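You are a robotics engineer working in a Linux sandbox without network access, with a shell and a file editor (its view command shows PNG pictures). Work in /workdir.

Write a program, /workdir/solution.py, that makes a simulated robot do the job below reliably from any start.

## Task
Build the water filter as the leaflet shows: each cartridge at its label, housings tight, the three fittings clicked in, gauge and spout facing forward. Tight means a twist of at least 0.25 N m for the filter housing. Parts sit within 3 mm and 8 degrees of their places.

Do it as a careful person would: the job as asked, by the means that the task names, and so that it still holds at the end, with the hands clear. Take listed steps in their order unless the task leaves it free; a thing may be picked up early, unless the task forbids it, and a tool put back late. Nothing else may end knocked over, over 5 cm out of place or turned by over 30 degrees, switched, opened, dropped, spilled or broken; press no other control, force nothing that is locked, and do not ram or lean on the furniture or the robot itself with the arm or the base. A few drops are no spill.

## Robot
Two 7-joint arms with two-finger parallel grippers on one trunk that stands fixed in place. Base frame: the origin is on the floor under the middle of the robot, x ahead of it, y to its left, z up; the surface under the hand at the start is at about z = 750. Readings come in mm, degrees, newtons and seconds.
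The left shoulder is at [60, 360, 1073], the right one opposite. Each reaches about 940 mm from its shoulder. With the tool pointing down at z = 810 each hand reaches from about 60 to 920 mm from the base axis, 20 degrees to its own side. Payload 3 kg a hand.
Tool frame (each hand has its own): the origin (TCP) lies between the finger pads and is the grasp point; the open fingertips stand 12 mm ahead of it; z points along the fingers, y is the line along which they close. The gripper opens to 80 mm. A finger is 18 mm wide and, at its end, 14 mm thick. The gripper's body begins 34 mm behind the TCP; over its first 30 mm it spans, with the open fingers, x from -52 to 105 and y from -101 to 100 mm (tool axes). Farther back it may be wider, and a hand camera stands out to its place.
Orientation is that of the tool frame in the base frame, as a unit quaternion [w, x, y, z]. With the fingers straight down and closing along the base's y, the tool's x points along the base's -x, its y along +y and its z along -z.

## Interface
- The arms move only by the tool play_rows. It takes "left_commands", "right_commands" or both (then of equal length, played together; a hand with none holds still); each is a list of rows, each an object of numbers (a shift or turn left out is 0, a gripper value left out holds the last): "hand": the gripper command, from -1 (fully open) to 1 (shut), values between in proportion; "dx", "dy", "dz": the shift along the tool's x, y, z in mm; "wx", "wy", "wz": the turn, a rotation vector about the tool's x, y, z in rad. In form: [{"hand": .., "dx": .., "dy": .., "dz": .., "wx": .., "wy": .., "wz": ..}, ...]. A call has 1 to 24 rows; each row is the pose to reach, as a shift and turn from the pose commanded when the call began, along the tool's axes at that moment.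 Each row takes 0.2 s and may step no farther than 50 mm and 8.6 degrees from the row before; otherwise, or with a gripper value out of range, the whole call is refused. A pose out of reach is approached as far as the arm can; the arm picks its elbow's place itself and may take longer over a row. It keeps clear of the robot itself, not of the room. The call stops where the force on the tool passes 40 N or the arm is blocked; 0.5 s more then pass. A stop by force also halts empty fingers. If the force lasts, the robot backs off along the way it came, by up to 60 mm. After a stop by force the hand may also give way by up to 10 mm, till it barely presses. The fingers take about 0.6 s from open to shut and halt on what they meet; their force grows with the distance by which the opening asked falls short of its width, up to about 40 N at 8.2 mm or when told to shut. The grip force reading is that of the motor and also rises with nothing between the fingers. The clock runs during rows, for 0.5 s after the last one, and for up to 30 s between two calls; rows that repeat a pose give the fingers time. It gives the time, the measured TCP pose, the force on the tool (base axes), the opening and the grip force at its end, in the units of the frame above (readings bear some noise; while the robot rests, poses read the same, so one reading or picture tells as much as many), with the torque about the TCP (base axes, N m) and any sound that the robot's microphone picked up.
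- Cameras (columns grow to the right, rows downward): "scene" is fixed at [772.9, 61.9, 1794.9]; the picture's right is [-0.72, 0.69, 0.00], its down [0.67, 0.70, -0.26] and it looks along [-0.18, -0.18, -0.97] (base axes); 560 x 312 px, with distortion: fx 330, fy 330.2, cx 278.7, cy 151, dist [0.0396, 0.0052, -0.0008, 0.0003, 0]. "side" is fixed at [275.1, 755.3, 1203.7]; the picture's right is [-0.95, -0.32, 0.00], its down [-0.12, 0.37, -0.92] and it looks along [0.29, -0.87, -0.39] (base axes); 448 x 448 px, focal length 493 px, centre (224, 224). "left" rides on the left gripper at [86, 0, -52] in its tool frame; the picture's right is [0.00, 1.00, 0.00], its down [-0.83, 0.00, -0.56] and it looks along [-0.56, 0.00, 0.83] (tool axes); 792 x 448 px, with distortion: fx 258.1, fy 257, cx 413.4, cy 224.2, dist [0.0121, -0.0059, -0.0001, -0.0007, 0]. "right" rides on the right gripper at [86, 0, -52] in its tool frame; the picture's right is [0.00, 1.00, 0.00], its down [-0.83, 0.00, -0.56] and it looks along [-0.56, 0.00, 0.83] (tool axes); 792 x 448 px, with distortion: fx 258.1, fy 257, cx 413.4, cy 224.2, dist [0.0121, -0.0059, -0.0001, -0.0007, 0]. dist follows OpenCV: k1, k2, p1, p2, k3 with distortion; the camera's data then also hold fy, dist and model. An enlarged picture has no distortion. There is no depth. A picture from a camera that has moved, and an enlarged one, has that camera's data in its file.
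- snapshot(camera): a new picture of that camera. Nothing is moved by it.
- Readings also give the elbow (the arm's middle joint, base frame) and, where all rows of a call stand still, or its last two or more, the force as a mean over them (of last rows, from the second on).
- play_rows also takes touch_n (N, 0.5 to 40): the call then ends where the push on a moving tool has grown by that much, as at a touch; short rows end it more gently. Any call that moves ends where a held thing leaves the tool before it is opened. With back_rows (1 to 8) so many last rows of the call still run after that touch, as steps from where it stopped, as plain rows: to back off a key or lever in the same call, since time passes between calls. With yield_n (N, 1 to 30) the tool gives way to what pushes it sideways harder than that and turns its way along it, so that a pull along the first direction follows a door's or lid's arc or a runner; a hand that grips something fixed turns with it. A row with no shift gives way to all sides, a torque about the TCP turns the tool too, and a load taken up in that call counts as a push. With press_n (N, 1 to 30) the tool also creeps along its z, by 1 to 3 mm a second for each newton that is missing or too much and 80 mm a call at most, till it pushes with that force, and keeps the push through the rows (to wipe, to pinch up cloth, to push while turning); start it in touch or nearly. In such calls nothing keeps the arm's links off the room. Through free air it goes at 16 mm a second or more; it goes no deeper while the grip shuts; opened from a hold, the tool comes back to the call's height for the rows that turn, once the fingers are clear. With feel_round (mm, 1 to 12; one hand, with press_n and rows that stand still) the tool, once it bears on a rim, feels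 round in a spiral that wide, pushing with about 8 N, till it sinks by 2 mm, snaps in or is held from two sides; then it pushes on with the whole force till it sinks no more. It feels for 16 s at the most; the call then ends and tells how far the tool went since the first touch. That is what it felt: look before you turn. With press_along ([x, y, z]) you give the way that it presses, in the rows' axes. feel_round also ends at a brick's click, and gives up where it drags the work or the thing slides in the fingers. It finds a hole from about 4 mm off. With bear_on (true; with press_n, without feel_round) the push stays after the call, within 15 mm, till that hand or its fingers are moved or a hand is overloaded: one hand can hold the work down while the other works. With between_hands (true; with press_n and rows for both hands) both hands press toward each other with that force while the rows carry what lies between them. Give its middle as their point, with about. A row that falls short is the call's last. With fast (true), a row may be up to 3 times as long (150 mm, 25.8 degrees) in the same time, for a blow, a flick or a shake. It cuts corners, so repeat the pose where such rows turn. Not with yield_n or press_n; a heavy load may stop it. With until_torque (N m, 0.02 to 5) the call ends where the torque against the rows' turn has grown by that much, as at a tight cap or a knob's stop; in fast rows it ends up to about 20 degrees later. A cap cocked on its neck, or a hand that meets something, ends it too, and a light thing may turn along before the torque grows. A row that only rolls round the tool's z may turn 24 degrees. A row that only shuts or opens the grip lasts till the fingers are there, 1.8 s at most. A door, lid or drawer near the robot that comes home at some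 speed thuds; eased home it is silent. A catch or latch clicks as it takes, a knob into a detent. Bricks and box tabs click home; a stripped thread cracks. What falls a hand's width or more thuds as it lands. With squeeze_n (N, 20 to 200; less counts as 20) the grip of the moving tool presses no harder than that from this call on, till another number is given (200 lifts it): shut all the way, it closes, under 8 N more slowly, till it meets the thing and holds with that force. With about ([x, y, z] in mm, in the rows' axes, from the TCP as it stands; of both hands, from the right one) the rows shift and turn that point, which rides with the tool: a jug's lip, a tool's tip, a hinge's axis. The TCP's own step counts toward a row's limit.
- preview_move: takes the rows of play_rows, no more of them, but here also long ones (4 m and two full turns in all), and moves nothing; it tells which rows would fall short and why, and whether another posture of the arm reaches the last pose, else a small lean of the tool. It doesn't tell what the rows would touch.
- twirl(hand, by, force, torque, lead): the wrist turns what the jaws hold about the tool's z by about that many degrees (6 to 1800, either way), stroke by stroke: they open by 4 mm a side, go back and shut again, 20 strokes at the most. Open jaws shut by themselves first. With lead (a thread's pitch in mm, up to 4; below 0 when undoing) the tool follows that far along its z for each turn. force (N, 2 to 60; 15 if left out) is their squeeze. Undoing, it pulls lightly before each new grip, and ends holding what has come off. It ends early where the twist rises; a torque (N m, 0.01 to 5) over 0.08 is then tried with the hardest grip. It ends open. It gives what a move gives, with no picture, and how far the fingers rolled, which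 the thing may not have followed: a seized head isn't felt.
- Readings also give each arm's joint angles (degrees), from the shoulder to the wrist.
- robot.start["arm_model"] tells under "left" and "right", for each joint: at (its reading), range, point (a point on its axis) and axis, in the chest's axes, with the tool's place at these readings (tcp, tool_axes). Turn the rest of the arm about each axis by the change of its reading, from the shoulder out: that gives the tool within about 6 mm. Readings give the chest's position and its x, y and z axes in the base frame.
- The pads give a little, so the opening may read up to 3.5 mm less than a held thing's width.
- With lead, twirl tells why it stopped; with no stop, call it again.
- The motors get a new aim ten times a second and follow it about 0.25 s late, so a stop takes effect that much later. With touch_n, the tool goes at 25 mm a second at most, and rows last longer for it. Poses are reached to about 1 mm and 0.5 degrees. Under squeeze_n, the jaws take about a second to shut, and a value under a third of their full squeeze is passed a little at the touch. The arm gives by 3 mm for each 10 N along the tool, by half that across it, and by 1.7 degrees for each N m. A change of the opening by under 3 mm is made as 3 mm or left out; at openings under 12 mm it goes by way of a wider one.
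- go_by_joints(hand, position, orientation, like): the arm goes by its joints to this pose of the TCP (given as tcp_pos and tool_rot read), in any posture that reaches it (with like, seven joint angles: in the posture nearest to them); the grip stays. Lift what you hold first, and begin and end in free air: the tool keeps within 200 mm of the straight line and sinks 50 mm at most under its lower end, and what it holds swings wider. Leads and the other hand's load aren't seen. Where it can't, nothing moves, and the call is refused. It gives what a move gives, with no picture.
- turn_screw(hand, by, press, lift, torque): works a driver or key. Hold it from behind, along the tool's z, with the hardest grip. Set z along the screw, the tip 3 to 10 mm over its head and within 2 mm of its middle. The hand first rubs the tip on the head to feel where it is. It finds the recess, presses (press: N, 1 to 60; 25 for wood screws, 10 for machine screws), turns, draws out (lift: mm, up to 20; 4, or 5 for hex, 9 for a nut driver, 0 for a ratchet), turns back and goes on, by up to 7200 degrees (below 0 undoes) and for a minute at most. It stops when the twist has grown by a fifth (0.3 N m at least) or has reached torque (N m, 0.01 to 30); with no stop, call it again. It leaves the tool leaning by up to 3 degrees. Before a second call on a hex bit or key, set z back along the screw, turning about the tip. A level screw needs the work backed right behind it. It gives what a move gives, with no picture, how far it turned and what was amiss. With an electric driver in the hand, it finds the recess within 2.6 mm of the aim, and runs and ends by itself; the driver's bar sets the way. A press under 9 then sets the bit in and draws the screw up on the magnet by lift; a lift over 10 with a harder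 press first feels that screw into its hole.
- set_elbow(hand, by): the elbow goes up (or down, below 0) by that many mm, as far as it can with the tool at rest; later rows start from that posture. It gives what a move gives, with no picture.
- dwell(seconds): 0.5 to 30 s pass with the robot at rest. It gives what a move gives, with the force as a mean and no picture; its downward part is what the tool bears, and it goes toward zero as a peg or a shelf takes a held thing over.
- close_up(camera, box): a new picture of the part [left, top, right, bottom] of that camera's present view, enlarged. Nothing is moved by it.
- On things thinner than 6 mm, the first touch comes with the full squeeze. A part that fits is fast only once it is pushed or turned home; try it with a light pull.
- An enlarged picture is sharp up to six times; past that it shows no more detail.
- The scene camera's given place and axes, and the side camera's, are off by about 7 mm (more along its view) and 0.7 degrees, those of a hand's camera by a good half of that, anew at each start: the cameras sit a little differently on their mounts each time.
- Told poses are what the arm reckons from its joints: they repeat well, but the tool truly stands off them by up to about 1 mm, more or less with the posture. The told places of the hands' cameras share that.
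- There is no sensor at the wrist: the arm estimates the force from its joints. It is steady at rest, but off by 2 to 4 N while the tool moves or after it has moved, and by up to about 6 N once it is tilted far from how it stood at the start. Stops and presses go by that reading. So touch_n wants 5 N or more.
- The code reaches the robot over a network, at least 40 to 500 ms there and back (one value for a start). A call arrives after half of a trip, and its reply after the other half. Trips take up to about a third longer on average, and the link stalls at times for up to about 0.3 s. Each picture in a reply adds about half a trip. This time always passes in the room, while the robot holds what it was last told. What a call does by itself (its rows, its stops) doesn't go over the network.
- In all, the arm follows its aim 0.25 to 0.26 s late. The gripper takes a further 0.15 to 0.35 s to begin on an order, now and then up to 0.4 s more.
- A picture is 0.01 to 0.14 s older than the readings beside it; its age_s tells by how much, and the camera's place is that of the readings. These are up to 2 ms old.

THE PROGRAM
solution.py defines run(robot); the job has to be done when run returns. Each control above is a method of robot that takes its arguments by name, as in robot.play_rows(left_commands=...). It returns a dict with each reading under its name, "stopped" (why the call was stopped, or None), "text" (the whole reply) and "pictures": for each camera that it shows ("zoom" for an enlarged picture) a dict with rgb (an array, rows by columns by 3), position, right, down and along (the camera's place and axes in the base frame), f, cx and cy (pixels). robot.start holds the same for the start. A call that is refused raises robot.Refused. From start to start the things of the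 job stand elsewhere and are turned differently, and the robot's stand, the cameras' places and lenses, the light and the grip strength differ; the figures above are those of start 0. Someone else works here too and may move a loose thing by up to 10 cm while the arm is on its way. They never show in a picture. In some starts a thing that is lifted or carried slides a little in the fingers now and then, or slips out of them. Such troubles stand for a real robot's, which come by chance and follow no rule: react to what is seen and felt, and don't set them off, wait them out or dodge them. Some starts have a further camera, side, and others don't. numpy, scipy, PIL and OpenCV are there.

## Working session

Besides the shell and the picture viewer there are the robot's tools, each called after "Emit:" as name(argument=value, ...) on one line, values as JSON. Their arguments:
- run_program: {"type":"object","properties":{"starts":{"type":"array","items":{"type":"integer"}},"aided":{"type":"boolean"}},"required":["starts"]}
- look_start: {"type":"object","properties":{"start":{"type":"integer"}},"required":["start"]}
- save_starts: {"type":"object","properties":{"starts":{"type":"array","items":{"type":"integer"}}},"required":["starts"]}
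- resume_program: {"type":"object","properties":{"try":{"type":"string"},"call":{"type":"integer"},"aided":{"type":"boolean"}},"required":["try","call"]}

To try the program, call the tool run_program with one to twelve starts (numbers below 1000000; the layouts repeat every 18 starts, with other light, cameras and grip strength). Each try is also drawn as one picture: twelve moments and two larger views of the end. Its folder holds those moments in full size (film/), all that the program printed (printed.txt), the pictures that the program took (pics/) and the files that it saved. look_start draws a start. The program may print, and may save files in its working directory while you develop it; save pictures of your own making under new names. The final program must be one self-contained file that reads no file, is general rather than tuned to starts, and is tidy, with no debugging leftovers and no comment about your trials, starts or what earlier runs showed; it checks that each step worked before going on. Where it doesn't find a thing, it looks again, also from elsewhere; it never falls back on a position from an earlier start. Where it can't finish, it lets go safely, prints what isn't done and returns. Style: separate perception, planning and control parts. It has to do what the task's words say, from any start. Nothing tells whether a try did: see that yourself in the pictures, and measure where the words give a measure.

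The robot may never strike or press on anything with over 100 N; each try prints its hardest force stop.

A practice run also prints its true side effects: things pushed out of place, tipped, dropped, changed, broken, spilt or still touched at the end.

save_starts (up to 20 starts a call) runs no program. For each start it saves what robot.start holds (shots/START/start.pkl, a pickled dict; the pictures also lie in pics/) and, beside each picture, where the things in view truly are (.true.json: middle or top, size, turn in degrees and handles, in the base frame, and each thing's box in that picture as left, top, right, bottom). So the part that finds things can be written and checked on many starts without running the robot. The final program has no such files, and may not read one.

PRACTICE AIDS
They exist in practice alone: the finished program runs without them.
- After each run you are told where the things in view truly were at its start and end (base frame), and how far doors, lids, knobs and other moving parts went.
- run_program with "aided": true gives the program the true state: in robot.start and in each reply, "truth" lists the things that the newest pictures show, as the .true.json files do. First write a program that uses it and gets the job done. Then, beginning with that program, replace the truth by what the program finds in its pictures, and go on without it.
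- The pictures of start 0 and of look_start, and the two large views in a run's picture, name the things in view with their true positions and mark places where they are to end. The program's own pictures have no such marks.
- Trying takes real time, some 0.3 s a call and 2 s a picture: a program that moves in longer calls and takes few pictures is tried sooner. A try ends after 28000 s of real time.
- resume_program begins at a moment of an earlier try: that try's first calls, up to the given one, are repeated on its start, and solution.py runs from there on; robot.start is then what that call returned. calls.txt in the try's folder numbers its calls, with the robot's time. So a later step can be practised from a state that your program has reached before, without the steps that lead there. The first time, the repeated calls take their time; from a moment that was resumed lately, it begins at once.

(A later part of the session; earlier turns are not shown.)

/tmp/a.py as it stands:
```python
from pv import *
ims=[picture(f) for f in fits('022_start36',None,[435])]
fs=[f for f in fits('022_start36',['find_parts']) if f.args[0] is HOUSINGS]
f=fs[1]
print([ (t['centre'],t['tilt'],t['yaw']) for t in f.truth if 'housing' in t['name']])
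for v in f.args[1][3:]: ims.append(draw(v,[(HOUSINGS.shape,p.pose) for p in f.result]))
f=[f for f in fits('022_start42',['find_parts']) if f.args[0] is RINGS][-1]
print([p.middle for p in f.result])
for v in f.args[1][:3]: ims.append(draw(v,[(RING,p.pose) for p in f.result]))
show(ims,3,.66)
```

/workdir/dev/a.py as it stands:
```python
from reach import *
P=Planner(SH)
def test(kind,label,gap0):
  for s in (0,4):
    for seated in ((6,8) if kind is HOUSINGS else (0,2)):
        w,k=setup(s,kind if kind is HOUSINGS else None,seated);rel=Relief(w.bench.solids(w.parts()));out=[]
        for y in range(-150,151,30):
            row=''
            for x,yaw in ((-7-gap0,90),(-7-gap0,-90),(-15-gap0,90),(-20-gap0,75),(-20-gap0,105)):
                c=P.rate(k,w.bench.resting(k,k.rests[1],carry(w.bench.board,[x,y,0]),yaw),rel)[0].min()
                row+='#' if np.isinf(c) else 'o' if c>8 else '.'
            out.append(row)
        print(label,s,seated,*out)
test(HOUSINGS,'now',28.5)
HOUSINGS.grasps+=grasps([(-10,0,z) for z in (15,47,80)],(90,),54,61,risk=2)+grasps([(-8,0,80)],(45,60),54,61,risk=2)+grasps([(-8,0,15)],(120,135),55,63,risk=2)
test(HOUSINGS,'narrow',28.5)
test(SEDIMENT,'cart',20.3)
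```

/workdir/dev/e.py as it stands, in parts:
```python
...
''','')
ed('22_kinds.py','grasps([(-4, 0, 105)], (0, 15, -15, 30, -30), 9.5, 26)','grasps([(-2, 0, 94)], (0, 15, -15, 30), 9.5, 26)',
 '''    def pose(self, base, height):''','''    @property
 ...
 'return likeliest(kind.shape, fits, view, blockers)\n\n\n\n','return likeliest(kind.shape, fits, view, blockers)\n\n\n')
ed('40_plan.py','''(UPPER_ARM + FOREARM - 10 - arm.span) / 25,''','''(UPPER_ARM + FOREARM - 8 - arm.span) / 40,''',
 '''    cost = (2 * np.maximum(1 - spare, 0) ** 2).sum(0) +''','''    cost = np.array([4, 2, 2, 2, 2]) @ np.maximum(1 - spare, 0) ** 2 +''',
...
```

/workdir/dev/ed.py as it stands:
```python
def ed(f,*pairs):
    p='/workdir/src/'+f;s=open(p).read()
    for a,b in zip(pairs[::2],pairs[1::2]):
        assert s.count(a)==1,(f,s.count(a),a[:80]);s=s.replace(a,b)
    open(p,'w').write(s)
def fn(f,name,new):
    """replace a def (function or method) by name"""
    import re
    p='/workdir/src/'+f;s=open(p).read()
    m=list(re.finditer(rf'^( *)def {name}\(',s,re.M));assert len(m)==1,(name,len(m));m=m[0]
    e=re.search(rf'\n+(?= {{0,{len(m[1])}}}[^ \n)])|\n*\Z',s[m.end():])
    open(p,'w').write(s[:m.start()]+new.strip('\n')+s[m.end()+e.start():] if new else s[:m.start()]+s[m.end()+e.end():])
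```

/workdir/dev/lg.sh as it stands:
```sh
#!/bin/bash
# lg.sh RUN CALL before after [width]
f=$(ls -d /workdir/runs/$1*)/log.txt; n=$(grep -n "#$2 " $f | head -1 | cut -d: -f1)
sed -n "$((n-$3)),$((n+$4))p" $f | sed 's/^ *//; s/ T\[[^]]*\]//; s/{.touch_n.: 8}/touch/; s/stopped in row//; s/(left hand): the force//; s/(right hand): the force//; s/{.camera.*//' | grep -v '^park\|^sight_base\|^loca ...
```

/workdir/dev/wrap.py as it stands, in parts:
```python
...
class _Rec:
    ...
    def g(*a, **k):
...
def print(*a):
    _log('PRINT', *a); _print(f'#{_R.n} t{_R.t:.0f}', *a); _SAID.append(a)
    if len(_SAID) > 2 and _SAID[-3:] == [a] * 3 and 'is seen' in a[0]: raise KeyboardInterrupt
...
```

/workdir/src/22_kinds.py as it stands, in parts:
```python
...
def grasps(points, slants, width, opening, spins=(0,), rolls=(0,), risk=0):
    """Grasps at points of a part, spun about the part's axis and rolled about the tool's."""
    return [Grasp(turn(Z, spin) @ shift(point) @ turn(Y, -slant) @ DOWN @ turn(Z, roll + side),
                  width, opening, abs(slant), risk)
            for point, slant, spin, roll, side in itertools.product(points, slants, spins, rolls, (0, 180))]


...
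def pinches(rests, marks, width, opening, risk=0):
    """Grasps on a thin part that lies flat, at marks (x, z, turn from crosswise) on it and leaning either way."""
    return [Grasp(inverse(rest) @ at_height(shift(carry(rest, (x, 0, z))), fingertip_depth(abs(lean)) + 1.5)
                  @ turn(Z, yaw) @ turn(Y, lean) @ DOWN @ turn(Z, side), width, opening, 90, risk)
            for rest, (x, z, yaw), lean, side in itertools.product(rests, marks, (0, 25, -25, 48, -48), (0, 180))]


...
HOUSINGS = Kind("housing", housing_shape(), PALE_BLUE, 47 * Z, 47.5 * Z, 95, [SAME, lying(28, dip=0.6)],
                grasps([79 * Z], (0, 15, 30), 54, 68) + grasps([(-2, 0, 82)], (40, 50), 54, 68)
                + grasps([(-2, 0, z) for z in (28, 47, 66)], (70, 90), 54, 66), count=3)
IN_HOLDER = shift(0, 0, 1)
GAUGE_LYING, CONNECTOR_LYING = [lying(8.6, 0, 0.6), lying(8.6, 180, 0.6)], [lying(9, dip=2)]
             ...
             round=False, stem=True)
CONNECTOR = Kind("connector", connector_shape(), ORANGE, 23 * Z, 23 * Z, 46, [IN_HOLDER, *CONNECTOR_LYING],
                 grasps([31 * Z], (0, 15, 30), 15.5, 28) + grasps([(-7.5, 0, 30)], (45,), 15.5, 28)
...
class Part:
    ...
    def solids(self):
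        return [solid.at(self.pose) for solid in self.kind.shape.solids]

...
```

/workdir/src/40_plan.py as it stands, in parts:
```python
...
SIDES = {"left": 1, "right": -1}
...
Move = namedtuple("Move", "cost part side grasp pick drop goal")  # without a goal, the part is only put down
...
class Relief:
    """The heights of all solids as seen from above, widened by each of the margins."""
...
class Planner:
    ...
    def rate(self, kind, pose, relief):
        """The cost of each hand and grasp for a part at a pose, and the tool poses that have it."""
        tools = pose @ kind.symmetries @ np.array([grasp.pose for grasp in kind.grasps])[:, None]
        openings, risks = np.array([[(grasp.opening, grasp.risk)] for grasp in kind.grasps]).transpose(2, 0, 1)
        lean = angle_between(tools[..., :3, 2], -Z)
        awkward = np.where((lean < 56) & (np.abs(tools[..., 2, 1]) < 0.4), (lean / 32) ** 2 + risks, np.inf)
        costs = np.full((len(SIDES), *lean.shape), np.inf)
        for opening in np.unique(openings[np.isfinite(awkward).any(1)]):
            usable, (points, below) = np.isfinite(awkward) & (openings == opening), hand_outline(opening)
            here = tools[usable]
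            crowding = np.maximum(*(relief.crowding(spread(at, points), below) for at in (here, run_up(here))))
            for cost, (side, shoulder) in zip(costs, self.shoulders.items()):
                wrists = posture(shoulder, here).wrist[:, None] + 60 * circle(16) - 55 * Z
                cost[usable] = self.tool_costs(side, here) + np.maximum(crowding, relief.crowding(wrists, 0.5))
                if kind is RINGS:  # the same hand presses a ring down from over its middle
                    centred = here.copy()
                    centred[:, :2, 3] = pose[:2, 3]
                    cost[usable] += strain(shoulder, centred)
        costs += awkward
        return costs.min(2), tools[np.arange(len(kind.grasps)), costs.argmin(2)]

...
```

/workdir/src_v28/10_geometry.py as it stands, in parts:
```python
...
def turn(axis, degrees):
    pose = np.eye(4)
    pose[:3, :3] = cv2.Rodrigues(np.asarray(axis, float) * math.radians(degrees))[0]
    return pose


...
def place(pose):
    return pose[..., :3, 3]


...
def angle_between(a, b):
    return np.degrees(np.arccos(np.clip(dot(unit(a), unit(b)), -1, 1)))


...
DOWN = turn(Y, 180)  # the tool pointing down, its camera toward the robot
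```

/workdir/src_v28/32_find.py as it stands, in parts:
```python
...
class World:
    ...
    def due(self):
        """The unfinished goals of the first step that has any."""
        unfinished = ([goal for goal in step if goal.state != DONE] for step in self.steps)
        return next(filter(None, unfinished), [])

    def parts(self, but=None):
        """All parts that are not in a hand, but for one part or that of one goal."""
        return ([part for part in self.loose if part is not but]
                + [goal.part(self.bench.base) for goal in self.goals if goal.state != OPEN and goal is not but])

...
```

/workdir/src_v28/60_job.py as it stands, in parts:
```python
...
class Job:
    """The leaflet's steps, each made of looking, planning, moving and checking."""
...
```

```bash
cd /workdir/dev; cat > b.py <<'E'
from ed import *
ed('40_plan.py','''        lean = angle_between(tools[..., :3, 2], -Z)
        awkward = np.where((lean < 56) & (np.abs(tools[..., 2, 1]) < 0.4), (lean / 32) ** 2 + risks, np.inf)
''','''        lean, cant = angle_between(tools[..., :3, 2], -Z), np.abs(tools[..., 2, 1])
        awkward = np.where((lean < 56) & (cant < 0.52), (lean / 32) ** 2 + 4 * (cant > 0.4) + risks, np.inf)
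''')
E
python b.py; sed -i "s/^test(SEDIMENT.*//" a.py; python a.py; cat >> a.py <<'E'
HOUSINGS.grasps[:]=HOUSINGS.grasps[:-14]+grasps([(-9,0,z) for z in (22,47,72)],(90,),54,62,risk=2)
test(HOUSINGS,'few',28.5)
E
python a.py | grep few
```

```text
now 0 6 ..... ..... ####. oo... ##... ###oo ##... oo... ###.# ..... .....
now 0 8 ..... ..... ####. ##... ##... ##### ##o.. ##... ##### ..... .....
now 4 6 ..... ..... ####. oo... ##... ###oo ##... oo... ###.# ..... .....
now 4 8 ..... ..... ####. ##... ##... ##### ##o.. ##... ##### ..... .....
narrow 0 6 ..... ..... .o... oo... oo... ..... oo... oo... ..... ..... .....
narrow 0 8 ..... ..... .o... oo... oo... oo... ooo.. oo... ..... ..... .....
narrow 4 6 ..... ..... .o... oo... oo... ..... oo... oo... ..... ..... .....
narrow 4 8 ..... ..... .o... oo... oo... oo... ooo.. oo... ..... ..... .....
few 0 6 ..... ..... oo... oo... oo... oo... oo... ..... oo... ..... .....
few 0 8 ..... ..... oo... oo... oo... ooo.. ooo.. oo... ooo.. ..... .....
few 4 6 ..... ..... oo... ..... oo... oo... oo... ..... oo... ..... .....
few 4 8 ..... ..... oo... oo... oo... ooo.. ooo.. oo... ooo.. ..... .....
```

```bash
cd /workdir/dev; cat > b.py <<'E'
from ed import *
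ed('22_kinds.py','''                + grasps([(-2, 0, z) for z in (28, 47, 66)], (70, 90), 54, 66), count=3)''','''                + grasps([(-2, 0, z) for z in (28, 47, 66)], (70, 90), 54, 66)
                + grasps([(-8.5, 0, z) for z in (23, 47, 76)], (90,), 54, 62, risk=2), count=3)''')
E
python b.py; sed -i '/^HOUSINGS.grasps/d;/narrow/d;/few/d' a.py; python a.py; (python plan1.py 0 0 1 2 3 4 5 6 7 8 > /tmp/p0.txt &  python plan1.py 0 9 10 11 12 13 14 15 16 17 > /tmp/p1.txt; wait); cat /tmp/p0.txt /tmp/p1.txt
```

```text
now 0 6 ..... ..... oo... oo... oo... oo... oo... .o... oo... ..... .....
now 0 8 ..... ..... oo... oo... oo... ooo.. ooo.. oo... ooo.. ..... .....
now 4 6 ..... ..... oo... o.... oo... oo... oo... .o... oo... ..... .....
now 4 8 ..... ..... oo... oo... oo... ooo.. ooo.. oo... ooo.. ..... .....
0 [590. -35.] rinL1 rinR1 rinR1 minL2 carL1 sedL2[s15 6>15] capL3 capL1 capL1 houR17[s90 1>1]@ly(0,-300) houR11[s50 42>50]@up(0,-300) houR1 houR16[s90 10>1]@ly(0,-300) houR10[s50 42>50]@up(0,-300) houR1 houR10[s50 41>50]@up(100,-250) houR1 gauL13[s90 48>43]@up(-120,175) gauL4[s15 15>15] conL10[s45 47>45] spoR1 83s
1 [590. -85.] rinL1 rinR1 rinR1 minL4[s15 15>15] carL1 sedL3[s15 15>15] capR2 capL1 capL1 houR1 houR1 houR1 gauL20[s90 0>0]@ly(-50,275) gauL12[s90 48>45]@up(-120,175) gauR3 conL15[s90 0>0]@ly(25,300) conL10[s45 47>45] spoR1 41s
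2 [690. -35.] rinL1 rinR1 rinR1 minL6[s30 30>30] carL3[s15 15>15] sedL8[s30 17>30] capR4[s12 12>12] capL3[s12 12>12] capL1 houR3[s15 15>15] houR18[s90 10>1]@ly(-25,-300) houR12[s40 51>40]@up(-25,-300) houR2 houR13[s40 51>40]@up(100,-275) houR1 gauL4[s15 15>15] conL11[s45 47>45] spoR1 52s
3 [590.  65.] rinL1 rinL1 rinL1 minL1 carL1 sedL0 capL1 capL1 capL1 houR4[s15 15>15] houR14[s50 41>50]@up(25,-250) houR1 houR15[s90 20>1]@ly(100,-275) houR9[s50 41>50]@up(100,-275) houR1 gauL4[s15 15>15] conL14[s90 0>0]@ly(25,275) conL9[s45 47>45] spoR1 53s
4 [740.  15.] rinL2[s10 10>10] rinL4[s20 20>20] rinR2[s10 10>10] minL7[s30 30>30] carL3[s15 15>15] sedL13[s45 33>45]@up(125,250) sedL2[s15 15>15] capL7[s24 24>24] capL5[s12 12>12] capL3[s12 12>12] houR9[s30 30>30] houR5[s15 15>15] houR17[s90 10>20]@ly(100,-275) houR11[s50 42>50]@up(100,-275) houR2[s15 15>15] gauL14[s90 48>45]@up(-125,255) gauL5[s15 15>15] conL11[s45 47>45] spoR1 50s
5 [690. -35.] rinL1 rinR1 rinR1 minL6[s30 30>30] carL3[s15 15>15] sedL2[s15 15>15] capR2 capL3[s12 12>12] capL1 houR3[s15 15>15] houR15[s90 1>10]@ly(25,-275) houR11[s50 42>50]@up(25,-275) houR2 houR14[s90 10>1]@ly(100,-250) houR9[s50 42>50]@up(100,-250) houR1 gauL14[s90 48>45]@up(-125,255) gauL4[s15 15>15] conL10[s45 47>45] spoR1 60s
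6 [740.  65.] rinL2 rinL2[s10 10>10] rinR4[s20 20>20] minL5[s15 15>15] carL2[s15 15>15] sedL4[s15 15>15] capL5[s24 24>24] capL3[s12 12>12] capL2[s12 12>12] houR14[s0 0>0]@up(0,-225) houL8[s30 30>30] houR7[s30 30>30] houR4[s15 15>15] gauL4[s15 15>15] conL15[s90 0>0]@ly(-50,275) conL9[s45 47>45] spoR2 50s
7 [590.  15.] rinL1 rinR1 rinL2 minL2 carL1 sedL3[s15 15>15] capL2 capL1 capL1 houR2 houR1 houR9[s50 41>50]@up(25,-275) houR1 gauL16[s90 48>45]@up(-120,175) gauL4[s15 15>15] conL15[s90 0>0]@ly(25,300) conL10[s45 47>45] spoR1 44s
8 [690.  65.] rinL1 rinL1 rinR2 minL3[s15 15>15] carL1 sedL5[s30 19>30] capL3[s12 12>12] capL1 capL1 houR8[s30 30>30] houR3[s15 15>15] houR16[s90 1>1]@ly(50,-250) houR11[s50 42>50]@up(50,-250) houR2 gauL13[s45 46>45]@up(-125,255) gauL4[s15 15>15] conL14[s90 0>0]@ly(-50,275) conL9[s45 47>45] spoR1 48s
9 [640.  15.] rinL1 rinL1 rinR1 minL3 carL1 sedL2[s15 4>15] capL3[s12 12>12] capL1 capL2 houR4[s15 15>15] houR1 houR1 gauL15[s90 48>45]@up(-120,175) gauL4[s15 15>15] conL18[s90 25>25]@ly(-50,200) conL9[s45 47>45] spoR1 34s
10 [690. -35.] rinL1 rinR1 rinR1 minL7[s30 30>30] carL3[s15 15>15] sedL8[s30 19>30] capR3 capL3[s12 12>12] capL1 houR3[s15 15>15] houR2 houR14[s90 1>1]@ly(25,-275) houR9[s50 41>50]@up(25,-275) houR1 gauL19[s90 0>0]@ly(-50,300) gauL12[s90 48>43]@up(-120,175) gauL4[s15 15>15] conR12[s45 47>45] spoR1 56s
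11 [590.  15.] rinL1 rinR1 rinL2 minL2 carL1 sedL2 capL2 capL1 capL1 houR2 houR10[s50 42>50]@up(0,-300) houR1 houR14[s90 1>1]@ly(25,-300) houR9[s50 41>50]@up(25,-300) houR1 gauL4[s15 15>15] conL10[s45 47>45] spoR1 45s
12 [690.  65.] rinL1 rinL1 rinR2 minL3[s15 15>15] carL1 sedL5[s30 30>30] capL3[s12 12>12] capL1 capL1 houR8[s30 30>30] houR3[s15 15>15] houR15[s90 1>1]@ly(25,-275) houR11[s50 41>50]@up(25,-275) houR2 gauL4[s15 15>15] conL14[s90 0>0]@ly(-25,275) conL9[s45 47>45] spoR1 44s
13 [590.  65.] rinL1 rinL1 rinL1 minL1 carL1 sedL2 capL1 capL2 capL1 houR4[s15 15>15] houR1 houR10[s50 41>50]@up(100,-275) houR1 gauL4[s15 15>15] conL17[s90 15>5]@ly(-50,275) conL10[s45 47>45] spoR1 35s
14 [590.  15.] rinL1 rinR1 rinL2 minL2 carL1 sedL6[s30 30>30] capL2 capL1 capL1 houR2 houR1 houR10[s50 42>50]@up(100,-275) houR1 gauL13[s90 48>43]@up(-120,175) gauL4[s15 15>15] conL16[s90 25>25]@ly(-50,275) conL10[s45 47>45] spoR1 45s
15 [590. -35.] rinL1 rinR1 rinR1 minL2 carL1 sedL1 capL3 capL1 capL2 houR1 houR11[s50 42>50]@up(0,-300) houR1 houR11[s50 42>50]@up(100,-250) houR1 gauL14[s90 48>45]@up(-120,175) gauL4[s15 15>15] conL18[s90 25>25]@ly(-50,200) conL9[s45 47>45] spoR1 62s
16 [590. 115.] rinL1 rinL1 rinL1 minL1 carL1 sedL0 capL1 capL1 capL1 houL2 houR2 houR15[s90 10>1]@ly(25,-300) houR9[s50 41>50]@up(25,-300) houR1 gauL15[s90 48>45]@up(-120,175) gauL4[s15 15>15] conL17[s90 15>5]@ly(-50,200) conL9[s45 47>45] spoR1 51s
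17 [590.  65.] rinL1 rinL1 rinL1 minL1 carL1 sedL3[s15 15>15] capL1 capL1 capL1 houR4[s15 15>15] houR1 houR1 gauL21[s90 0>0]@ly(0,275) gauL13[s90 48>45]@up(-125,255) gauL4[s15 15>15] conL10[s45 47>45] spoR1 34s
```

```bash
cd /workdir/dev; cat > b.py <<'E'
from ed import *
ed('22_kinds.py','''@ DOWN @ turn(Z, side), width, opening, 90, risk)
''','''@ DOWN @ turn(Z, side), width, opening, 90, risk + abs(lean) / 20)
''')
E
python b.py; cat drop.py; cat build.py; grep -n "STATE\|^= Move\|PRINT" ../runs/028_start66/log.txt | cut -c1-150 | tail -42
```

```text
# ---- DEV: drop parts on purpose, to practise the recovery ----
import random as _rnd
_DROP = dict(p=0.55, kinds=None, armed=False, last=None, rng=None)
_pick0, _fly0 = Job.pick_up, Arm.fly
def pick_up(job, arm, move, tool):
    _pick0(job, arm, move, tool)
    if _DROP['rng'] is None: _DROP['rng'] = _rnd.Random(int(abs(arm.shoulder.sum() + arm.easy_joints.sum()) * 1000 + move.part.middle.sum() * 1000))
    key = (move.part.kind.name, sum(g.state == DONE for g in job.world.goals))
    p = _DROP['p'] * (0.6 if move.part.kind is RINGS else 1)
    _DROP['armed'] = key != _DROP['last'] and _DROP['rng'].random() < p and (not _DROP['kinds'] or key[0] in _DROP['kinds']) and key
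def _fly(arm, *legs):
    if not (_DROP['armed'] and arm.shut): return _fly0(arm, *legs)
    _DROP['last'], _DROP['armed'] = _DROP['armed'], False
    poses = [pose for leg in legs for pose in [*leg, leg[-1], leg[-1]]]
    k = _DROP['rng'].randrange(0, len(poses) - 1)
    head = max(k - 12, 0)
    if head: arm.follow(poses[:head])
    rows = arm.rows(poses[max(head - 1, 0):k + 3] + [poses[min(k + 2, len(poses) - 1)]] * 2)
    rows[k - max(head - 1, 0)]['hand'] = float(np.clip(1 - 2 * (arm.width + 9) / 80, -1, 1))
    arm.command(rows)
    raise Setback(f"DROP {_DROP['last'][0]} row {k}/{len(poses)} at {np.round(place(arm.pose)).tolist()}")
Job.pick_up, Arm.fly = pick_up, _fly
"""build.py [final] [resume=RUN:CALL] [stop=EXPR] [quiet] [extra=FILE]"""
import sys,glob,pickle,zlib,base64
o=dict((a.split('=',1)+[''])[:2] for a in sys.argv[1:])
src=''.join(open(f).read() for f in sorted(glob.glob('/workdir/src/*.py')))
if 'final' not in o:
    res=st=None;n0=0
    if 'resume' in o:
        r,n=o['resume'].split(':');n0=int(n);T=pickle.load(open(glob.glob(f'/workdir/runs/{r}*/tape.pkl')[0],'rb'))
        n0=max(k for k in T['states'] if k<=n0);print('resume at',n0)
        enc=lambda b:base64.b64encode(zlib.compress(b)).decode()
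        res=enc(T['states'][n0]);st=enc(pickle.dumps({'arm_model':T['start']['arm_model']}))
    src+=f"\n_RESUME={res!r}\n_START={st!r}\n_N0={n0}\n_VERBOSE={'quiet' not in o}\n_STOP={'lambda job: '+o['stop'] if 'stop' in o else None}\n"
    src+=f"_TMAX={o.get('tmax',1500)}\nMOST_SETBACKS={o.get('setbacks',4)}\n"
    if 'extra' in o: src+=open(o['extra']).read()
    src+="_JOB_TRACE='find_bench calibrate overview survey sight_base choose_move in_reach aim pick_up sight_target set_down let_go carry_out press_ring tighten screw finish revisit make_safe put_back face_forward'.split()\n"
    src+="_FN_TRACE='find_board find_base refit_board calibrate find_parts look_closely locate look_at_held look_at_seated look_at_facing'.split()\n"
    src+=open('/workdir/dev/wrap.py').read()
compile(src,'solution.py','exec')
open(o.get('out','/workdir/solution.py'),'w').write(src)
95:STATE 34 t66 done 0
151:STATE 61 t141 done 1
205:STATE 86 t184 done 2
261:STATE 113 t235 done 3
285:PRINT Setback: the fingers met something beside the mineral.
340:STATE 137 t281 done 3
389:STATE 158 t346 done 4
416:PRINT Setback: a part slipped out of the fingers.
470:STATE 184 t394 done 4
520:STATE 206 t456 done 5
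568:STATE 226 t490 done 6
620:STATE 250 t531 done 7
669:STATE 271 t566 done 8
718:STATE 292 t600 done 9
760:STATE 312 t650 done 9
821:STATE 351 t744 done 10
862:STATE 370 t787 done 10
941:STATE 421 t897 done 11
979:STATE 440 t942 done 11
998:STATE 448 t956 done 11
1035:STATE 466 t994 done 11
1074:STATE 483 t1030 done 11
1137:STATE 524 t1122 done 12
1190:STATE 552 t1177 done 13
1227:STATE 570 t1214 done 13
1255:PRINT Setback: a part slipped out of the fingers.
1289:STATE 597 t1268 done 13
1343:STATE 627 t1347 done 14
1371:PRINT Setback: a part slipped out of the fingers.
1407:STATE 654 t1396 done 14
1409:PRINT Setback: no spout is seen where a hand can take it.
1443:STATE 666 t1450 done 14
1445:PRINT Setback: no spout is seen where a hand can take it.
1478:STATE 678 t1504 done 14
1480:PRINT Setback: no spout is seen where a hand can take it.
1481:PRINT dev stop
```

```bash
cd /workdir/dev; cat > pinch.py <<'E'

# ---- DEV: try each pinch once ----
def _lean(g, base): return round((g.risk - base) * 20)
def _z(g): return place(g.pose)[2]
_Q = [('connector', lambda g: g.slant == 45),
      ('connector', lambda g: g.slant == 90 and g.width < 20 and _z(g) < 12 and _lean(g, 0) == 48),
      ('connector', lambda g: g.slant == 90 and g.width < 20 and _z(g) > 28 and _lean(g, 0) == 48),
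      ('connector', lambda g: g.slant == 90 and g.width > 20 and _lean(g, 1) == 48),
      ('connector', lambda g: g.slant == 90 and g.width < 20 and _z(g) < 12 and _lean(g, 0) == 0),
      ('gauge', lambda g: g.slant == 45),
      ('gauge', lambda g: g.slant == 90 and g.width == 37.5 and _lean(g, 0) == 48 and abs(g.pose[2, 1]) > .6),
      ('gauge', lambda g: g.slant == 90 and g.width == 62 and _lean(g, 3) == 25),
      ('gauge', lambda g: g.slant == 90 and g.width == 16 and _lean(g, 1) == 25),
      ('spout', lambda g: g.slant == 45),
      ('spout', lambda g: g.slant == 90 and g.width == 9.8 and abs(_z(g) - 78) < 3 and _lean(g, 2) == 48),
      ('spout', lambda g: g.slant == 90 and g.width == 9.8 and _z(g) > 110 and _lean(g, 2) == 25),
      ('spout', lambda g: g.slant == 90 and g.width == 9.8 and g.pose[0, 3] < -50 and _lean(g, 2) == 0),
      ('spout', lambda g: g.slant == 90 and g.width == 14.5 and _z(g) < 25 and _lean(g, 0) == 25),
      ('spout', lambda g: g.slant == 90 and g.width == 9.8 and abs(_z(g) - 78) < 3 and _lean(g, 2) == 48, 'up')]
_choose0 = Job.choose_move
def _choose(job, goals):
    world, P = job.world, job.planner
    while _Q:
        name, test, *up = _Q.pop(0)
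        part = next((p for p in world.loose if p.kind.name == name), None)
        if part is None or (part.upright != (test(part.kind.grasps[[g.slant for g in part.kind.grasps].index(45)]))): print('skip', name); continue
        kind, others = part.kind, world.parts(but=part); relief = Relief(world.bench.solids(others))
        pc, picks = P.rate(kind, part.pose, relief); pc[:, ~np.array([test(g) for g in kind.grasps])] = np.inf
        best = Move(np.inf, *[None] * 6)
        stops = [(c, p) for c, p in P.stops(part, world.bench, others, relief) if (p[2, 2] > .5) == bool(up)]
        for cost, pose in stops[:60]:
            c, tools = P.rate(kind, pose, relief); c = c + pc + cost; i = np.unravel_index(c.argmin(), c.shape)
            if c[i] < best.cost: best = Move(c[i], part, list(SIDES)[i[0]], kind.grasps[i[1]], picks[i], tools[i], None)
        print('FORCED', name, len(_Q), best.cost)
        if np.isfinite(best.cost): return best
    for step in world.steps[:4]:
        step.clear()
    return _choose0(job, world.due())
Job.choose_move = _choose
E
python build.py extra=pinch.py setbacks=6 tmax=1300
```

```text
(no output)
```

Emit:
run_program(starts=[0,3,13], aided=true)

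```text
start 0: the program ran to its end; ended at 603 s after 256 calls; force stops 0; side effects: filter inlet on the floor; picture: runs/029_start0/film.png
truly, at the start (base frame, mm): sealing ring middle [495.0, 50.0, 765.0], turned -90.0 degrees; sediment cartridge middle [777.0, 129.0, 791.0], turned -172.0 degrees; end cap middle [625.0, 260.0, 761.0], turned -90.0 degrees; sealing ring middle [495.0, -35.0, 765.0], turned -90.0 degrees; carbon cartridge middle [630.0, 180.0, 793.0], turned -90.0 degrees; end cap middle [545.0, 265.0, 761.0], turned -90.0 degrees; sealing ring middle [495.0, -120.0, 765.0], turned -90.0 degrees; mineral cartridge middle [710.0, 260.0, 793.0], turned -90.0 degrees; end cap middle [545.0, 180.0, 761.0], turned -90.0 degrees; filter housing middle [713.0, -259.0, 783.0], turned -133.0 degrees; filter housing middle [710.0, -372.0, 782.0], turned -90.0 degrees; filter housing middle [570.0, -325.0, 783.0], turned 81.0 degrees; hose connector middle [462.0, 178.0, 763.0], turned -89.0 degrees; pressure gauge middle [480.0, 251.0, 763.0], turned 67.0 degrees; spout middle [492.0, -270.0, 815.0], turned -90.0 degrees; red hot water paddle middle [954.0, 151.0, 950.0], turned to -0.0 degrees (shut 0.0, open 20.0)
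truly, at the end (base frame, mm): sealing ring middle [495.0, 50.0, 765.0], turned -90.0 degrees; sediment cartridge middle [777.0, 129.0, 791.0], turned -172.0 degrees; end cap middle [625.0, 260.0, 761.0], turned -90.0 degrees; sealing ring middle [495.0, -35.0, 765.0], turned -90.0 degrees; carbon cartridge middle [630.0, 181.0, 793.0], turned -94.0 degrees; end cap middle [545.0, 265.0, 761.0], turned -90.0 degrees; sealing ring middle [495.0, -120.0, 765.0], turned -90.0 degrees; mineral cartridge middle [710.0, 260.0, 793.0], turned -90.0 degrees; end cap middle [520.0, 118.0, 761.0], turned -90.0 degrees; filter housing middle [713.0, -259.0, 783.0], turned -133.0 degrees; filter housing middle [710.0, -372.0, 782.0], turned -90.0 degrees; filter housing middle [570.0, -325.0, 783.0], turned 81.0 degrees; hose connector middle [149.0, 264.0, 8.0], turned -114.0 degrees; pressure gauge middle [677.0, 105.0, 813.0], turned -90.0 degrees; spout middle [493.0, -270.0, 815.0], turned -90.0 degrees; leaflet middle [870.0, -275.0, 883.0], turned -90.0 degrees
truly, parts that move: red hot water paddle turns from 0 (shut) to 20 (open) degrees: -0 at the start, -0 to -0 on the way, -0 at the end; spray bottle trigger turns from 0 (shut) to 20 (open) degrees: -0 at the start, -0 to -0 on the way, -0 at the end
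#34 t55 skip connector
#34 t55 FORCED connector 13 22.157969229291318
#47 t109 Setback: a part slipped out of the fingers.
#62 t133 FORCED connector 12 inf
#62 t133 FORCED connector 11 9.491263959482692
#68 t171 FORCED connector 10 10.787751934218578
#83 t202 skip gauge
#83 t202 skip gauge
#83 t202 skip gauge
#83 t202 skip gauge
#83 t202 FORCED spout 5 inf
#83 t202 skip spout
#83 t202 skip spout
#83 t202 skip spout
#83 t202 skip spout
#83 t202 skip spout
#111 t262 Setback: the fingers met something beside the connector.
#195 t432 Setback: no connector is seen where a hand can take it.
#218 t491 Setback: the connector is not where it was.
#232 t515 Setback: no connector is seen where a hand can take it.
#244 t558 Setback: no connector is seen where a hand can take it.
#256 t603 Setback: no connector is seen where a hand can take it.
#256 t603 dev stop
calls 256 pics 74 t 603 cpu 293

start 3: the program ran to its end; ended at 377 s after 171 calls; force stops 0; side effects: none; picture: runs/029_start3/film.png
truly, at the start (base frame, mm): sealing ring middle [495.0, 150.0, 765.0], turned -90.0 degrees; sediment cartridge middle [750.0, 221.0, 793.0], turned 136.0 degrees; end cap middle [632.0, 370.0, 761.0], turned 87.0 degrees; sealing ring middle [495.0, 65.0, 765.0], turned -90.0 degrees; carbon cartridge middle [630.0, 280.0, 793.0], turned -90.0 degrees; end cap middle [560.0, 354.0, 761.0], turned -30.0 degrees; sealing ring middle [495.0, -20.0, 765.0], turned -90.0 degrees; mineral cartridge middle [710.0, 360.0, 793.0], turned -90.0 degrees; end cap middle [544.0, 220.0, 761.0], turned -170.0 degrees; filter housing middle [700.0, -150.0, 802.0], turned -90.0 degrees; filter housing middle [730.0, -232.0, 783.0], turned -87.0 degrees; filter housing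 middle [584.0, -190.0, 783.0], turned 21.0 degrees; hose connector middle [568.0, 292.0, 763.0], turned 11.0 degrees; pressure gauge middle [465.0, 320.0, 787.0], turned -90.0 degrees; spout middle [492.0, -170.0, 815.0], turned -90.0 degrees; leaflet middle [870.0, -175.0, 883.0], turned -90.0 degrees
truly, at the end (base frame, mm): sealing ring middle [495.0, 150.0, 765.0], turned -90.0 degrees; sediment cartridge middle [750.0, 221.0, 793.0], turned 136.0 degrees; end cap middle [632.0, 370.0, 761.0], turned 87.0 degrees; sealing ring middle [495.0, 65.0, 765.0], turned -90.0 degrees; carbon cartridge middle [630.0, 280.0, 793.0], turned -90.0 degrees; end cap middle [560.0, 354.0, 761.0], turned -30.0 degrees; sealing ring middle [495.0, -20.0, 765.0], turned -90.0 degrees; mineral cartridge middle [710.0, 360.0, 793.0], turned -90.0 degrees; end cap middle [544.0, 220.0, 761.0], turned -170.0 degrees; filter housing middle [700.0, -150.0, 802.0], turned -90.0 degrees; filter housing middle [730.0, -232.0, 783.0], turned -87.0 degrees; filter housing middle [584.0, -190.0, 783.0], turned 21.0 degrees; hose connector middle [624.0, 205.0, 805.0], turned 79.0 degrees; pressure gauge middle [678.0, 205.0, 813.0], turned -89.0 degrees; spout middle [597.0, -76.0, 842.0], turned -87.0 degrees; spray bottle trigger middle [680.0, -558.0, 975.0], turned to -0.0 degrees (shut 0.0, open 20.0)
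truly, parts that move: spray bottle trigger turns from 0 (shut) to 20 (open) degrees: -0 at the start, -0 to -0 on the way, -0 at the end
#34 t67 skip connector
#34 t67 FORCED connector 13 inf
#34 t67 FORCED connector 12 inf
#34 t67 FORCED connector 11 inf
#34 t67 FORCED connector 10 5.814812123766421
#51 t132 FORCED gauge 9 inf
#51 t132 skip gauge
#51 t132 skip gauge
#51 t132 skip gauge
#51 t132 FORCED spout 5 inf
#51 t132 skip spout
#51 t132 skip spout
#51 t132 skip spout
#51 t132 skip spout
#51 t132 skip spout
#171 t376 The water filter is built.
calls 171 pics 40 t 376 cpu 88

start 13: the program ran to its end; ended at 729 s after 371 calls; force stops 0; side effects: none; picture: runs/029_start13/film.png
truly, at the start (base frame, mm): sealing ring middle [495.0, 150.0, 765.0], turned -90.0 degrees; sediment cartridge middle [770.0, 275.0, 792.0], turned -78.0 degrees; end cap middle [604.0, 362.0, 761.0], turned 0.0 degrees; sealing ring middle [495.0, 65.0, 765.0], turned -90.0 degrees; carbon cartridge middle [598.0, 274.0, 793.0], turned -113.0 degrees; end cap middle [545.0, 365.0, 761.0], turned -90.0 degrees; sealing ring middle [495.0, -20.0, 765.0], turned -90.0 degrees; mineral cartridge middle [727.0, 368.0, 793.0], turned -65.0 degrees; end cap middle [528.0, 296.0, 761.0], turned 5.0 degrees; filter housing middle [700.0, -150.0, 802.0], turned -90.0 degrees; filter housing middle [715.0, -218.0, 783.0], turned -179.0 degrees; filter housing middle [620.0, -192.0, 802.0], turned -90.0 degrees; hose connector middle [436.0, 219.0, 763.0], turned -45.0 degrees; pressure gauge middle [465.0, 320.0, 787.0], turned -90.0 degrees; spout middle [492.0, -170.0, 815.0], turned -90.0 degrees; filter base middle [641.0, 65.0, 783.0], turned -90.0 degrees
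truly, at the end (base frame, mm): sealing ring middle [495.0, 150.0, 765.0], turned -90.0 degrees; sediment cartridge middle [770.0, 275.0, 792.0], turned -76.0 degrees; end cap middle [604.0, 362.0, 761.0], turned 0.0 degrees; sealing ring middle [495.0, 65.0, 765.0], turned -90.0 degrees; carbon cartridge middle [598.0, 274.0, 793.0], turned -114.0 degrees; end cap middle [545.0, 365.0, 761.0], turned -90.0 degrees; sealing ring middle [495.0, -20.0, 765.0], turned -90.0 degrees; mineral cartridge middle [727.0, 368.0, 793.0], turned -66.0 degrees; end cap middle [528.0, 296.0, 761.0], turned 5.0 degrees; filter housing middle [700.0, -150.0, 802.0], turned -90.0 degrees; filter housing middle [715.0, -218.0, 783.0], turned -179.0 degrees; filter housing middle [620.0, -192.0, 802.0], turned -90.0 degrees; hose connector middle [623.0, 205.0, 805.0], turned 108.0 degrees; pressure gauge middle [678.0, 205.0, 813.0], turned -90.0 degrees; spout middle [597.0, -74.0, 842.0], turned -91.0 degrees; spray bottle trigger middle [681.0, -557.0, 975.0], turned to -0.0 degrees (shut 0.0, open 20.0)
truly, parts that move: spray bottle trigger turns from 0 (shut) to 20 (open) degrees: -0 at the start, -0 to -0 on the way, -0 at the end; red hot water paddle turns from 0 (shut) to 20 (open) degrees: -0 at the start, -0 to -0 on the way, -0 at the end
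#34 t55 skip connector
#34 t55 FORCED connector 13 inf
#34 t55 FORCED connector 12 12.279351516728688
#52 t116 FORCED connector 11 11.151030573111077
#70 t153 FORCED connector 10 inf
#70 t153 FORCED gauge 9 13.718230330685783
#87 t192 FORCED gauge 8 10.678548840535129
#105 t230 FORCED gauge 7 inf
#105 t230 FORCED gauge 6 10.733931973544093
#123 t268 FORCED spout 5 inf
#123 t268 skip spout
#123 t268 skip spout
#123 t268 skip spout
#123 t268 skip spout
#123 t268 skip spout
#191 t396 Setback: the left arm fell short of its aim.
#277 t558 Setback: the connector does not go into its place.
#329 t666 Setback: the left arm fell short of its aim.
#371 t729 The water filter is built.
calls 371 pics 76 t 729 cpu 163
```

```bash
cd /workdir; bash dev/lg.sh 029_start0 47 32 3 210 | grep -v "^in_reach\|= True\|preview"; echo ....;  bash dev/lg.sh 029_start0 111 150 3 210 | grep -v "^in_reach\|= True\|preview\|snapshot\|close_up\|find_parts\|^= $\|^ring\|^cap\|^housing" | tail -75
```

```text
= 
sediment[775.0, 129.9, 790.1] z[0.15, -0.0, 0.99] yaw0 s0.63
find_parts(spout)
= 
spout[489.9, -269.6, 815.0] z[0.0, 0.0, 1.0] yaw3 s0.50 cpu3
= None cpu36
= None cpu45
STATE 34 t55 done 0
choose_move()
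PRINT skip connector
PRINT FORCED connector 13 22.157969229291318
= Move(connector[459.1, 177.8, 763.2] z[-0.98, -0.18, -0.03] yaw11 s0.74 right cost22.2 slant90 w15.8 pick[473.8 180.6 771.2 z[0.73, 0.137, -0.669] yaw10.6] drop[455.5 -222.5 771.2 z[-0.372, -0.644, -0.669] yaw
carry_out(Move(connector[459.1, 177.8, 763.2] z[-0.98, -0.18, -0.03] yaw11 s0.74 right cost22.2 slant90 w15.8 pick[473.8 180.6 771.2 z[0.73, 0.137, -0.669] yaw10.6] drop[455.5 -222.5 771.2 z[-0.372, -0.644, -0.
aim(right, Move(connector[459.1, 177.8, 763.2] z[-0.98, -0.18, -0.03] yaw11 s0.74 right cost22.2 slant90 w15.8 pick[473.8 180.6 771.2 z[0.73, 0.137, -0.669] yaw10.6] drop[455.5 -222.5 771.2 z[-0.372, -0.644, -0
#35 t90 r 23r dx125.11 dy274.54 dz100.56 wx0.65 wy-0.40 wz-2.30  -> [510.8, -0.9, 908.3] F[-1.1, -3.0, 1.7] w80.2 
#36 t93 r 10r dx-119.55 dy-30.72 dz15.53 wx0.11 wy0.22 wz-0.93  -> [460.0, 105.9, 869.2] F[-0.7, -2.2, 3.7] w80.2 
#37 t94 r 1r hand0.38  -> [460.0, 106.1, 869.3] F[-0.3, -2.6, 3.6] w25.5 
#38 close_up pic18 
#39 t96 r 2r dx0.29 dy-70.01 dz0.35  -> [447.8, 174.4, 869.1] F[0.3, -2.2, 1.0] w25.5 
#40 close_up pic19 
look_closely(connector[459.1, 177.8, 763.2] z[-0.98, -0.18, -0.03] yaw11 s0.74)
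= connector[462.4, 179.1, 763.4] z[-0.98, -0.18, -0.04] yaw10 s0.82 | true [462.0, 178.0, 763.0] err [0.44 1.09 0.36]
= [477.2 181.8 771.4 z[0.733, 0.136, -0.667] yaw10.5]
pick_up(right, Move(connector[462.4, 179.1, 763.4] z[-0.98, -0.18, -0.04] yaw10 s0.74 right cost22.2 slant90 w15.8 pick[473.8 180.6 771.2 z[0.73, 0.137, -0.669] yaw10.6] drop[455.5 -222.5 771.2 z[-0.372, -0.644
#41 t97 r 1r dx2.41 dy-0.81 dz2.54 wy0.00  -> [451.0, 176.8, 869.2] F[-0.8, -2.8, 0.8] w25.5 
#42 t102 r 23r dx-56.00 dy0.23 dz80.46 touch -> [473.4, 180.6, 773.7] F[-0.7, -2.8, 2.1] w25.5 
#43 t103 r 4r dx0.01 dy0.10 dz4.71 touch -> [477.0, 181.5, 771.5] F[-0.7, -2.1, 1.3] w25.5 
#44 t104 r 1r dx0.38 dy0.17 dz-0.45  -> [476.8, 181.4, 771.3] F[-0.7, -2.1, 1.4] w25.5 
#45 t106 r 1r hand1.00  -> [476.6, 181.1, 772.0] F[-0.6, -4.2, 1.3] w15.6 
#46 t107 r 4r dx12.13 dy-0.09 dz-11.03 wz0.00 touch -> [477.1, 180.9, 788.1] F[-0.9, -3.9, 0.0] w15.6 
set_down(right, [451.5 -229.4 764.0 z[0.5, 0.865, -0.035] yaw-120.0], None)
sight_target(right, [451.5 -229.4 764.0 z[0.5, 0.865, -0.035] yaw-120.0], None)
#47 t109 r 23r dx-25.12 dy250.13 dz-45.71 wx-0.99 wy-0.40 wz1.20  -> [476.7, 151.9, 804.5] F[-1.4, -1.7, 0.9] w0.0 STOP  6 (right hand): the held 
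PRINT Setback: a part slipped out of the fingers.
make_safe()
#48 t110 r 1r hand0.70  -> [476.7, 152.1, 804.4] F[-1.9, -1.6, 1.1] w12.2  heard: thud
....
look_closely(connector[471.6, 253.7, 763.2] z[0.92, -0.38, -0.03] yaw157 s0.32)
= connector[471.6, 253.5, 763.3] z[0.92, -0.38, -0.03] yaw158 s0.43 | true [149.0, 264.0, 8.0] err [322.59 -10.5  755.32]
= [457.7 259.2 768.6 z[0.0, 0.0, -1.0] yaw157.6]
pick_up(left, Move(connector[471.6, 253.5, 763.3] z[0.92, -0.38, -0.03] yaw158 s0.32 left cost10.8 slant90 w15.8 pick[457.8 259.5 768.5 z[0.0, -0.0, -1.0] yaw157.4] drop[522.9 190.0 768.5 z[0.0, 0.0, -1.0] yaw1
#74 t189 l 23r dx0.02 dy-0.29 dz99.62 touch -> [459.4, 259.6, 770.8] F[0.9, 0.0, 0.4] w25.1 
#75 t190 l 2r dx0.04 dy-0.13 dz1.79 touch -> [459.0, 259.6, 768.4] F[1.6, 0.0, 0.7] w25.1 
#76 t191 l 1r hand1.00  -> [459.1, 259.6, 768.5] F[1.7, -0.1, 0.7] w15.6 
#77 t192 l 4r dx0.02 dy0.16 dz-16.00 touch -> [458.5, 259.6, 784.7] F[0.6, -0.4, 0.4] w15.6 
set_down(left, [515.0 190.0 764.0 z[0.999, 0.0, -0.035] yaw180.0], None)
sight_target(left, [515.0 190.0 764.0 z[0.999, 0.0, -0.035] yaw180.0], None)
#78 t195 l 7r dx-110.04 dy-29.98 dz-18.19 wz-0.39  -> [549.3, 189.3, 802.8] F[0.6, 0.1, -0.5] w15.6 
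look_at_held(connector, [7.9 0.0 4.4 z[-0.999, 0.0, 0.039] yaw2.0], [457.7 259.2 768.6 z[0.0, 0.0, -1.0] yaw157.6])
= [8.2 -0.1 11.1 z[-0.999, 0.001, 0.042] yaw1.8] s0.39
= [515.0 190.0 764.0 z[0.999, 0.0, -0.035] yaw180.0]
#80 t196 l 2r dx24.73 dy0.31 dz-0.21 wy-0.00  -> [524.2, 189.9, 803.2] F[0.7, -0.5, 0.7] w15.6 
#81 t199 l 10r dx0.14 dy0.15 dz34.19 touch -> [524.6, 190.3, 768.7] F[0.7, -1.0, 0.1] w15.6 
let_go(left, None)
#82 t200 l 1r hand0.38  -> [524.5, 190.3, 768.8] F[0.7, -1.0, 0.5] w24.7 
#83 t202 l 3r dx0.00 dy0.18 dz-34.91  -> [524.0, 190.9, 804.2] F[-0.1, -0.2, 0.9] w24.7 
STATE 83 t202 done 0
choose_move()
PRINT skip gauge
PRINT skip gauge
PRINT skip gauge
PRINT skip gauge
PRINT FORCED spout 5 inf
PRINT skip spout
PRINT skip spout
PRINT skip spout
PRINT skip spout
PRINT skip spout
= Move(connector[538.0, 190.2, 763.2] z[1.0, 0.0, -0.03] yaw-180 s1.00 left cost23.0 slant90 w15.8 pick[523.0 190.1 768.5 z[0.0, 0.0, -1.0] yaw-179.8] drop[455.1 277.6 768.5 z[0.0, -0.0, -1.0] yaw120.0] stop) c
carry_out(Move(connector[538.0, 190.2, 763.2] z[1.0, 0.0, -0.03] yaw-180 s1.00 left cost23.0 slant90 w15.8 pick[523.0 190.1 768.5 z[0.0, 0.0, -1.0] yaw-179.8] drop[455.1 277.6 768.5 z[0.0, -0.0, -1.0] yaw120.0]
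aim(left, Move(connector[538.0, 190.2, 763.2] z[1.0, 0.0, -0.03] yaw-180 s1.00 left cost23.0 slant90 w15.8 pick[523.0 190.1 768.5 z[0.0, 0.0, -1.0] yaw-179.8] drop[455.1 277.6 768.5 z[0.0, -0.0, -1.0] yaw120.0]
#86 t215 l 8r dx-0.51 dy69.15 dz-66.39 wx-0.01 wy0.01  -> [524.5, 260.1, 870.1] F[0.0, -1.0, 1.3] w24.7 
#88 t216 l 2r dx0.02 dy-69.98 dz0.02  -> [524.5, 189.5, 869.5] F[-0.3, -1.4, 0.4] w24.7 
look_closely(connector[538.0, 190.2, 763.2] z[1.0, 0.0, -0.03] yaw-180 s1.00)
= connector[538.4, 189.7, 763.4] z[1.0, -0.01, -0.04] yaw179 s0.43 | true [149.0, 264.0, 8.0] err [389.42 -74.3  755.4 ]
= [523.4 189.8 768.7 z[-0.001, -0.0, -1.0] yaw179.5]
pick_up(left, Move(connector[538.4, 189.7, 763.4] z[1.0, -0.01, -0.04] yaw179 s1.00 left cost23.0 slant90 w15.8 pick[523.0 190.1 768.5 z[0.0, 0.0, -1.0] yaw-179.8] drop[455.1 277.6 768.5 z[0.0, -0.0, -1.0] yaw1
#90 t218 l 1r dx-0.41 dy-0.09 dz0.05 wz0.01  -> [524.5, 189.9, 869.7] F[1.0, -1.6, -0.2] w24.7 
#91 t223 l 23r dx-0.13 dy-0.05 dz99.53 touch -> [525.1, 189.6, 769.8] F[-0.2, -0.4, 2.4] w24.7 
#92 t224 l 2r dx0.08 dy0.07 dz1.48 touch -> [524.8, 189.5, 768.9] F[-0.4, -0.4, 2.1] w24.7 
#93 t225 l 1r hand1.00  -> [524.9, 189.4, 768.9] F[-0.3, -0.5, 2.2] w15.6 
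#94 t226 l 4r dx-0.05 dy-0.21 dz-16.15 touch -> [524.6, 189.5, 785.1] F[0.4, -0.4, -0.1] w15.6 
set_down(left, [451.1 284.5 764.0 z[0.5, -0.865, -0.035] yaw120.0], None)
sight_target(left, [451.1 284.5 764.0 z[0.5, -0.865, -0.035] yaw120.0], None)
#95 t229 l 11r dx56.26 dy66.16 dz-16.54 wy-0.01 wz1.04  -> [469.3, 256.2, 801.2] F[0.2, -2.1, 0.1] w15.6 
look_at_held(connector, [8.1 0.0 4.8 z[-0.999, -0.0, 0.036] yaw-7.1], [523.4 189.8 768.7 z[-0.001, -0.0, -1.0] yaw179.5])
= [8.5 0.0 10.1 z[-0.999, 0.0, 0.038] yaw-6.6] s0.40
= [451.1 284.5 764.0 z[0.5, -0.865, -0.035] yaw120.0]
#97 t230 l 2r dx24.60 dy-0.19 dz-0.19  -> [457.3, 277.7, 801.3] F[0.5, -1.6, -0.3] w15.6 
#98 t233 l 10r dx0.07 dy-0.38 dz33.66 touch -> [457.1, 278.4, 769.4] F[-0.5, 1.0, 4.2] w15.6 
let_go(left, None)
#99 t235 l 1r hand0.38  -> [457.3, 278.2, 769.5] F[-0.3, -0.7, 1.7] w24.7 
#100 t236 l 3r dx0.29 dy0.37 dz-35.49  -> [456.7, 278.0, 802.9] F[0.1, -1.6, 0.5] w24.7 
STATE 100 t236 done 0
choose_move()
#101 t248 l 14r dx98.68 dy31.06 dz-276.91 wx0.00 wy0.01 wz-1.05  -> [432.8, 379.8, 1079.4] F[0.1, 0.0, 1.4] w24.7 
= Move(connector[463.1, 265.8, 763.2] z[0.5, -0.87, -0.03] yaw120 s1.00 right cost13.7 slant45 w15.5 pick[466.7 259.5 770.4 z[-0.363, 0.635, -0.682] yaw119.8] drop[616.8 102.2 813.1 z[0.613, 0.352, -0.707] yaw-
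carry_out(Move(connector[463.1, 265.8, 763.2] z[0.5, -0.87, -0.03] yaw120 s1.00 right cost13.7 slant45 w15.5 pick[466.7 259.5 770.4 z[-0.363, 0.635, -0.682] yaw119.8] drop[616.8 102.2 813.1 z[0.613, 0.352, -0.7
aim(right, Move(connector[463.1, 265.8, 763.2] z[0.5, -0.87, -0.03] yaw120 s1.00 right cost13.7 slant45 w15.5 pick[466.7 259.5 770.4 z[-0.363, 0.635, -0.682] yaw119.8] drop[616.8 102.2 813.1 z[0.613, 0.352, -0.
#104 t252 r 15r dx11.11 dy582.43 dz209.64 wx-0.43 wy0.74 wz0.99  -> [420.1, 201.4, 870.1] F[0.2, 0.6, -3.8] w12.2 
#105 t254 r 1r hand0.30  -> [419.3, 202.5, 869.4] F[0.0, 0.6, -2.7] w28.1 
#107 t255 r 2r dx-0.01 dy69.03 dz0.54  -> [478.9, 236.3, 868.8] F[0.5, 1.1, -1.7] w28.1 
look_closely(connector[463.1, 265.8, 763.2] z[0.5, -0.87, -0.03] yaw120 s1.00)
= connector[464.5, 265.8, 763.3] z[0.5, -0.86, -0.04] yaw120 s0.35 | true [149.0, 264.0, 8.0] err [315.46   1.82 755.27]
= [468.1 259.5 770.5 z[-0.368, 0.634, -0.681] yaw120.2]
pick_up(right, Move(connector[464.5, 265.8, 763.3] z[0.5, -0.86, -0.04] yaw120 s1.00 right cost13.7 slant45 w15.5 pick[466.7 259.5 770.4 z[-0.363, 0.635, -0.682] yaw119.8] drop[616.8 102.2 813.1 z[0.613, 0.352,
#109 t256 r 1r dx-0.52 dy1.48 dz-0.48 wz-0.01  -> [480.8, 236.3, 869.3] F[0.0, 2.0, -1.6] w28.1 
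#110 t261 r 23r dx-55.35 dy0.01 dz81.69 touch -> [476.7, 244.8, 785.9] F[-1.3, 0.4, -1.5] w28.1 STOP  21 (right hand): the forc
#111 t262 r 8r dx-0.68 dy-0.74 dz23.05 touch -> [476.8, 245.3, 785.9] F[0.6, 1.3, 0.6] w28.1 STOP  3 
PRINT Setback: the fingers met something beside the connector.
make_safe()
#112 t264 r 8r dx115.56 dy0.63 dz-108.23  -> [475.8, 243.0, 942.0] F[0.4, 0.5, -3.3] w28.1 
```

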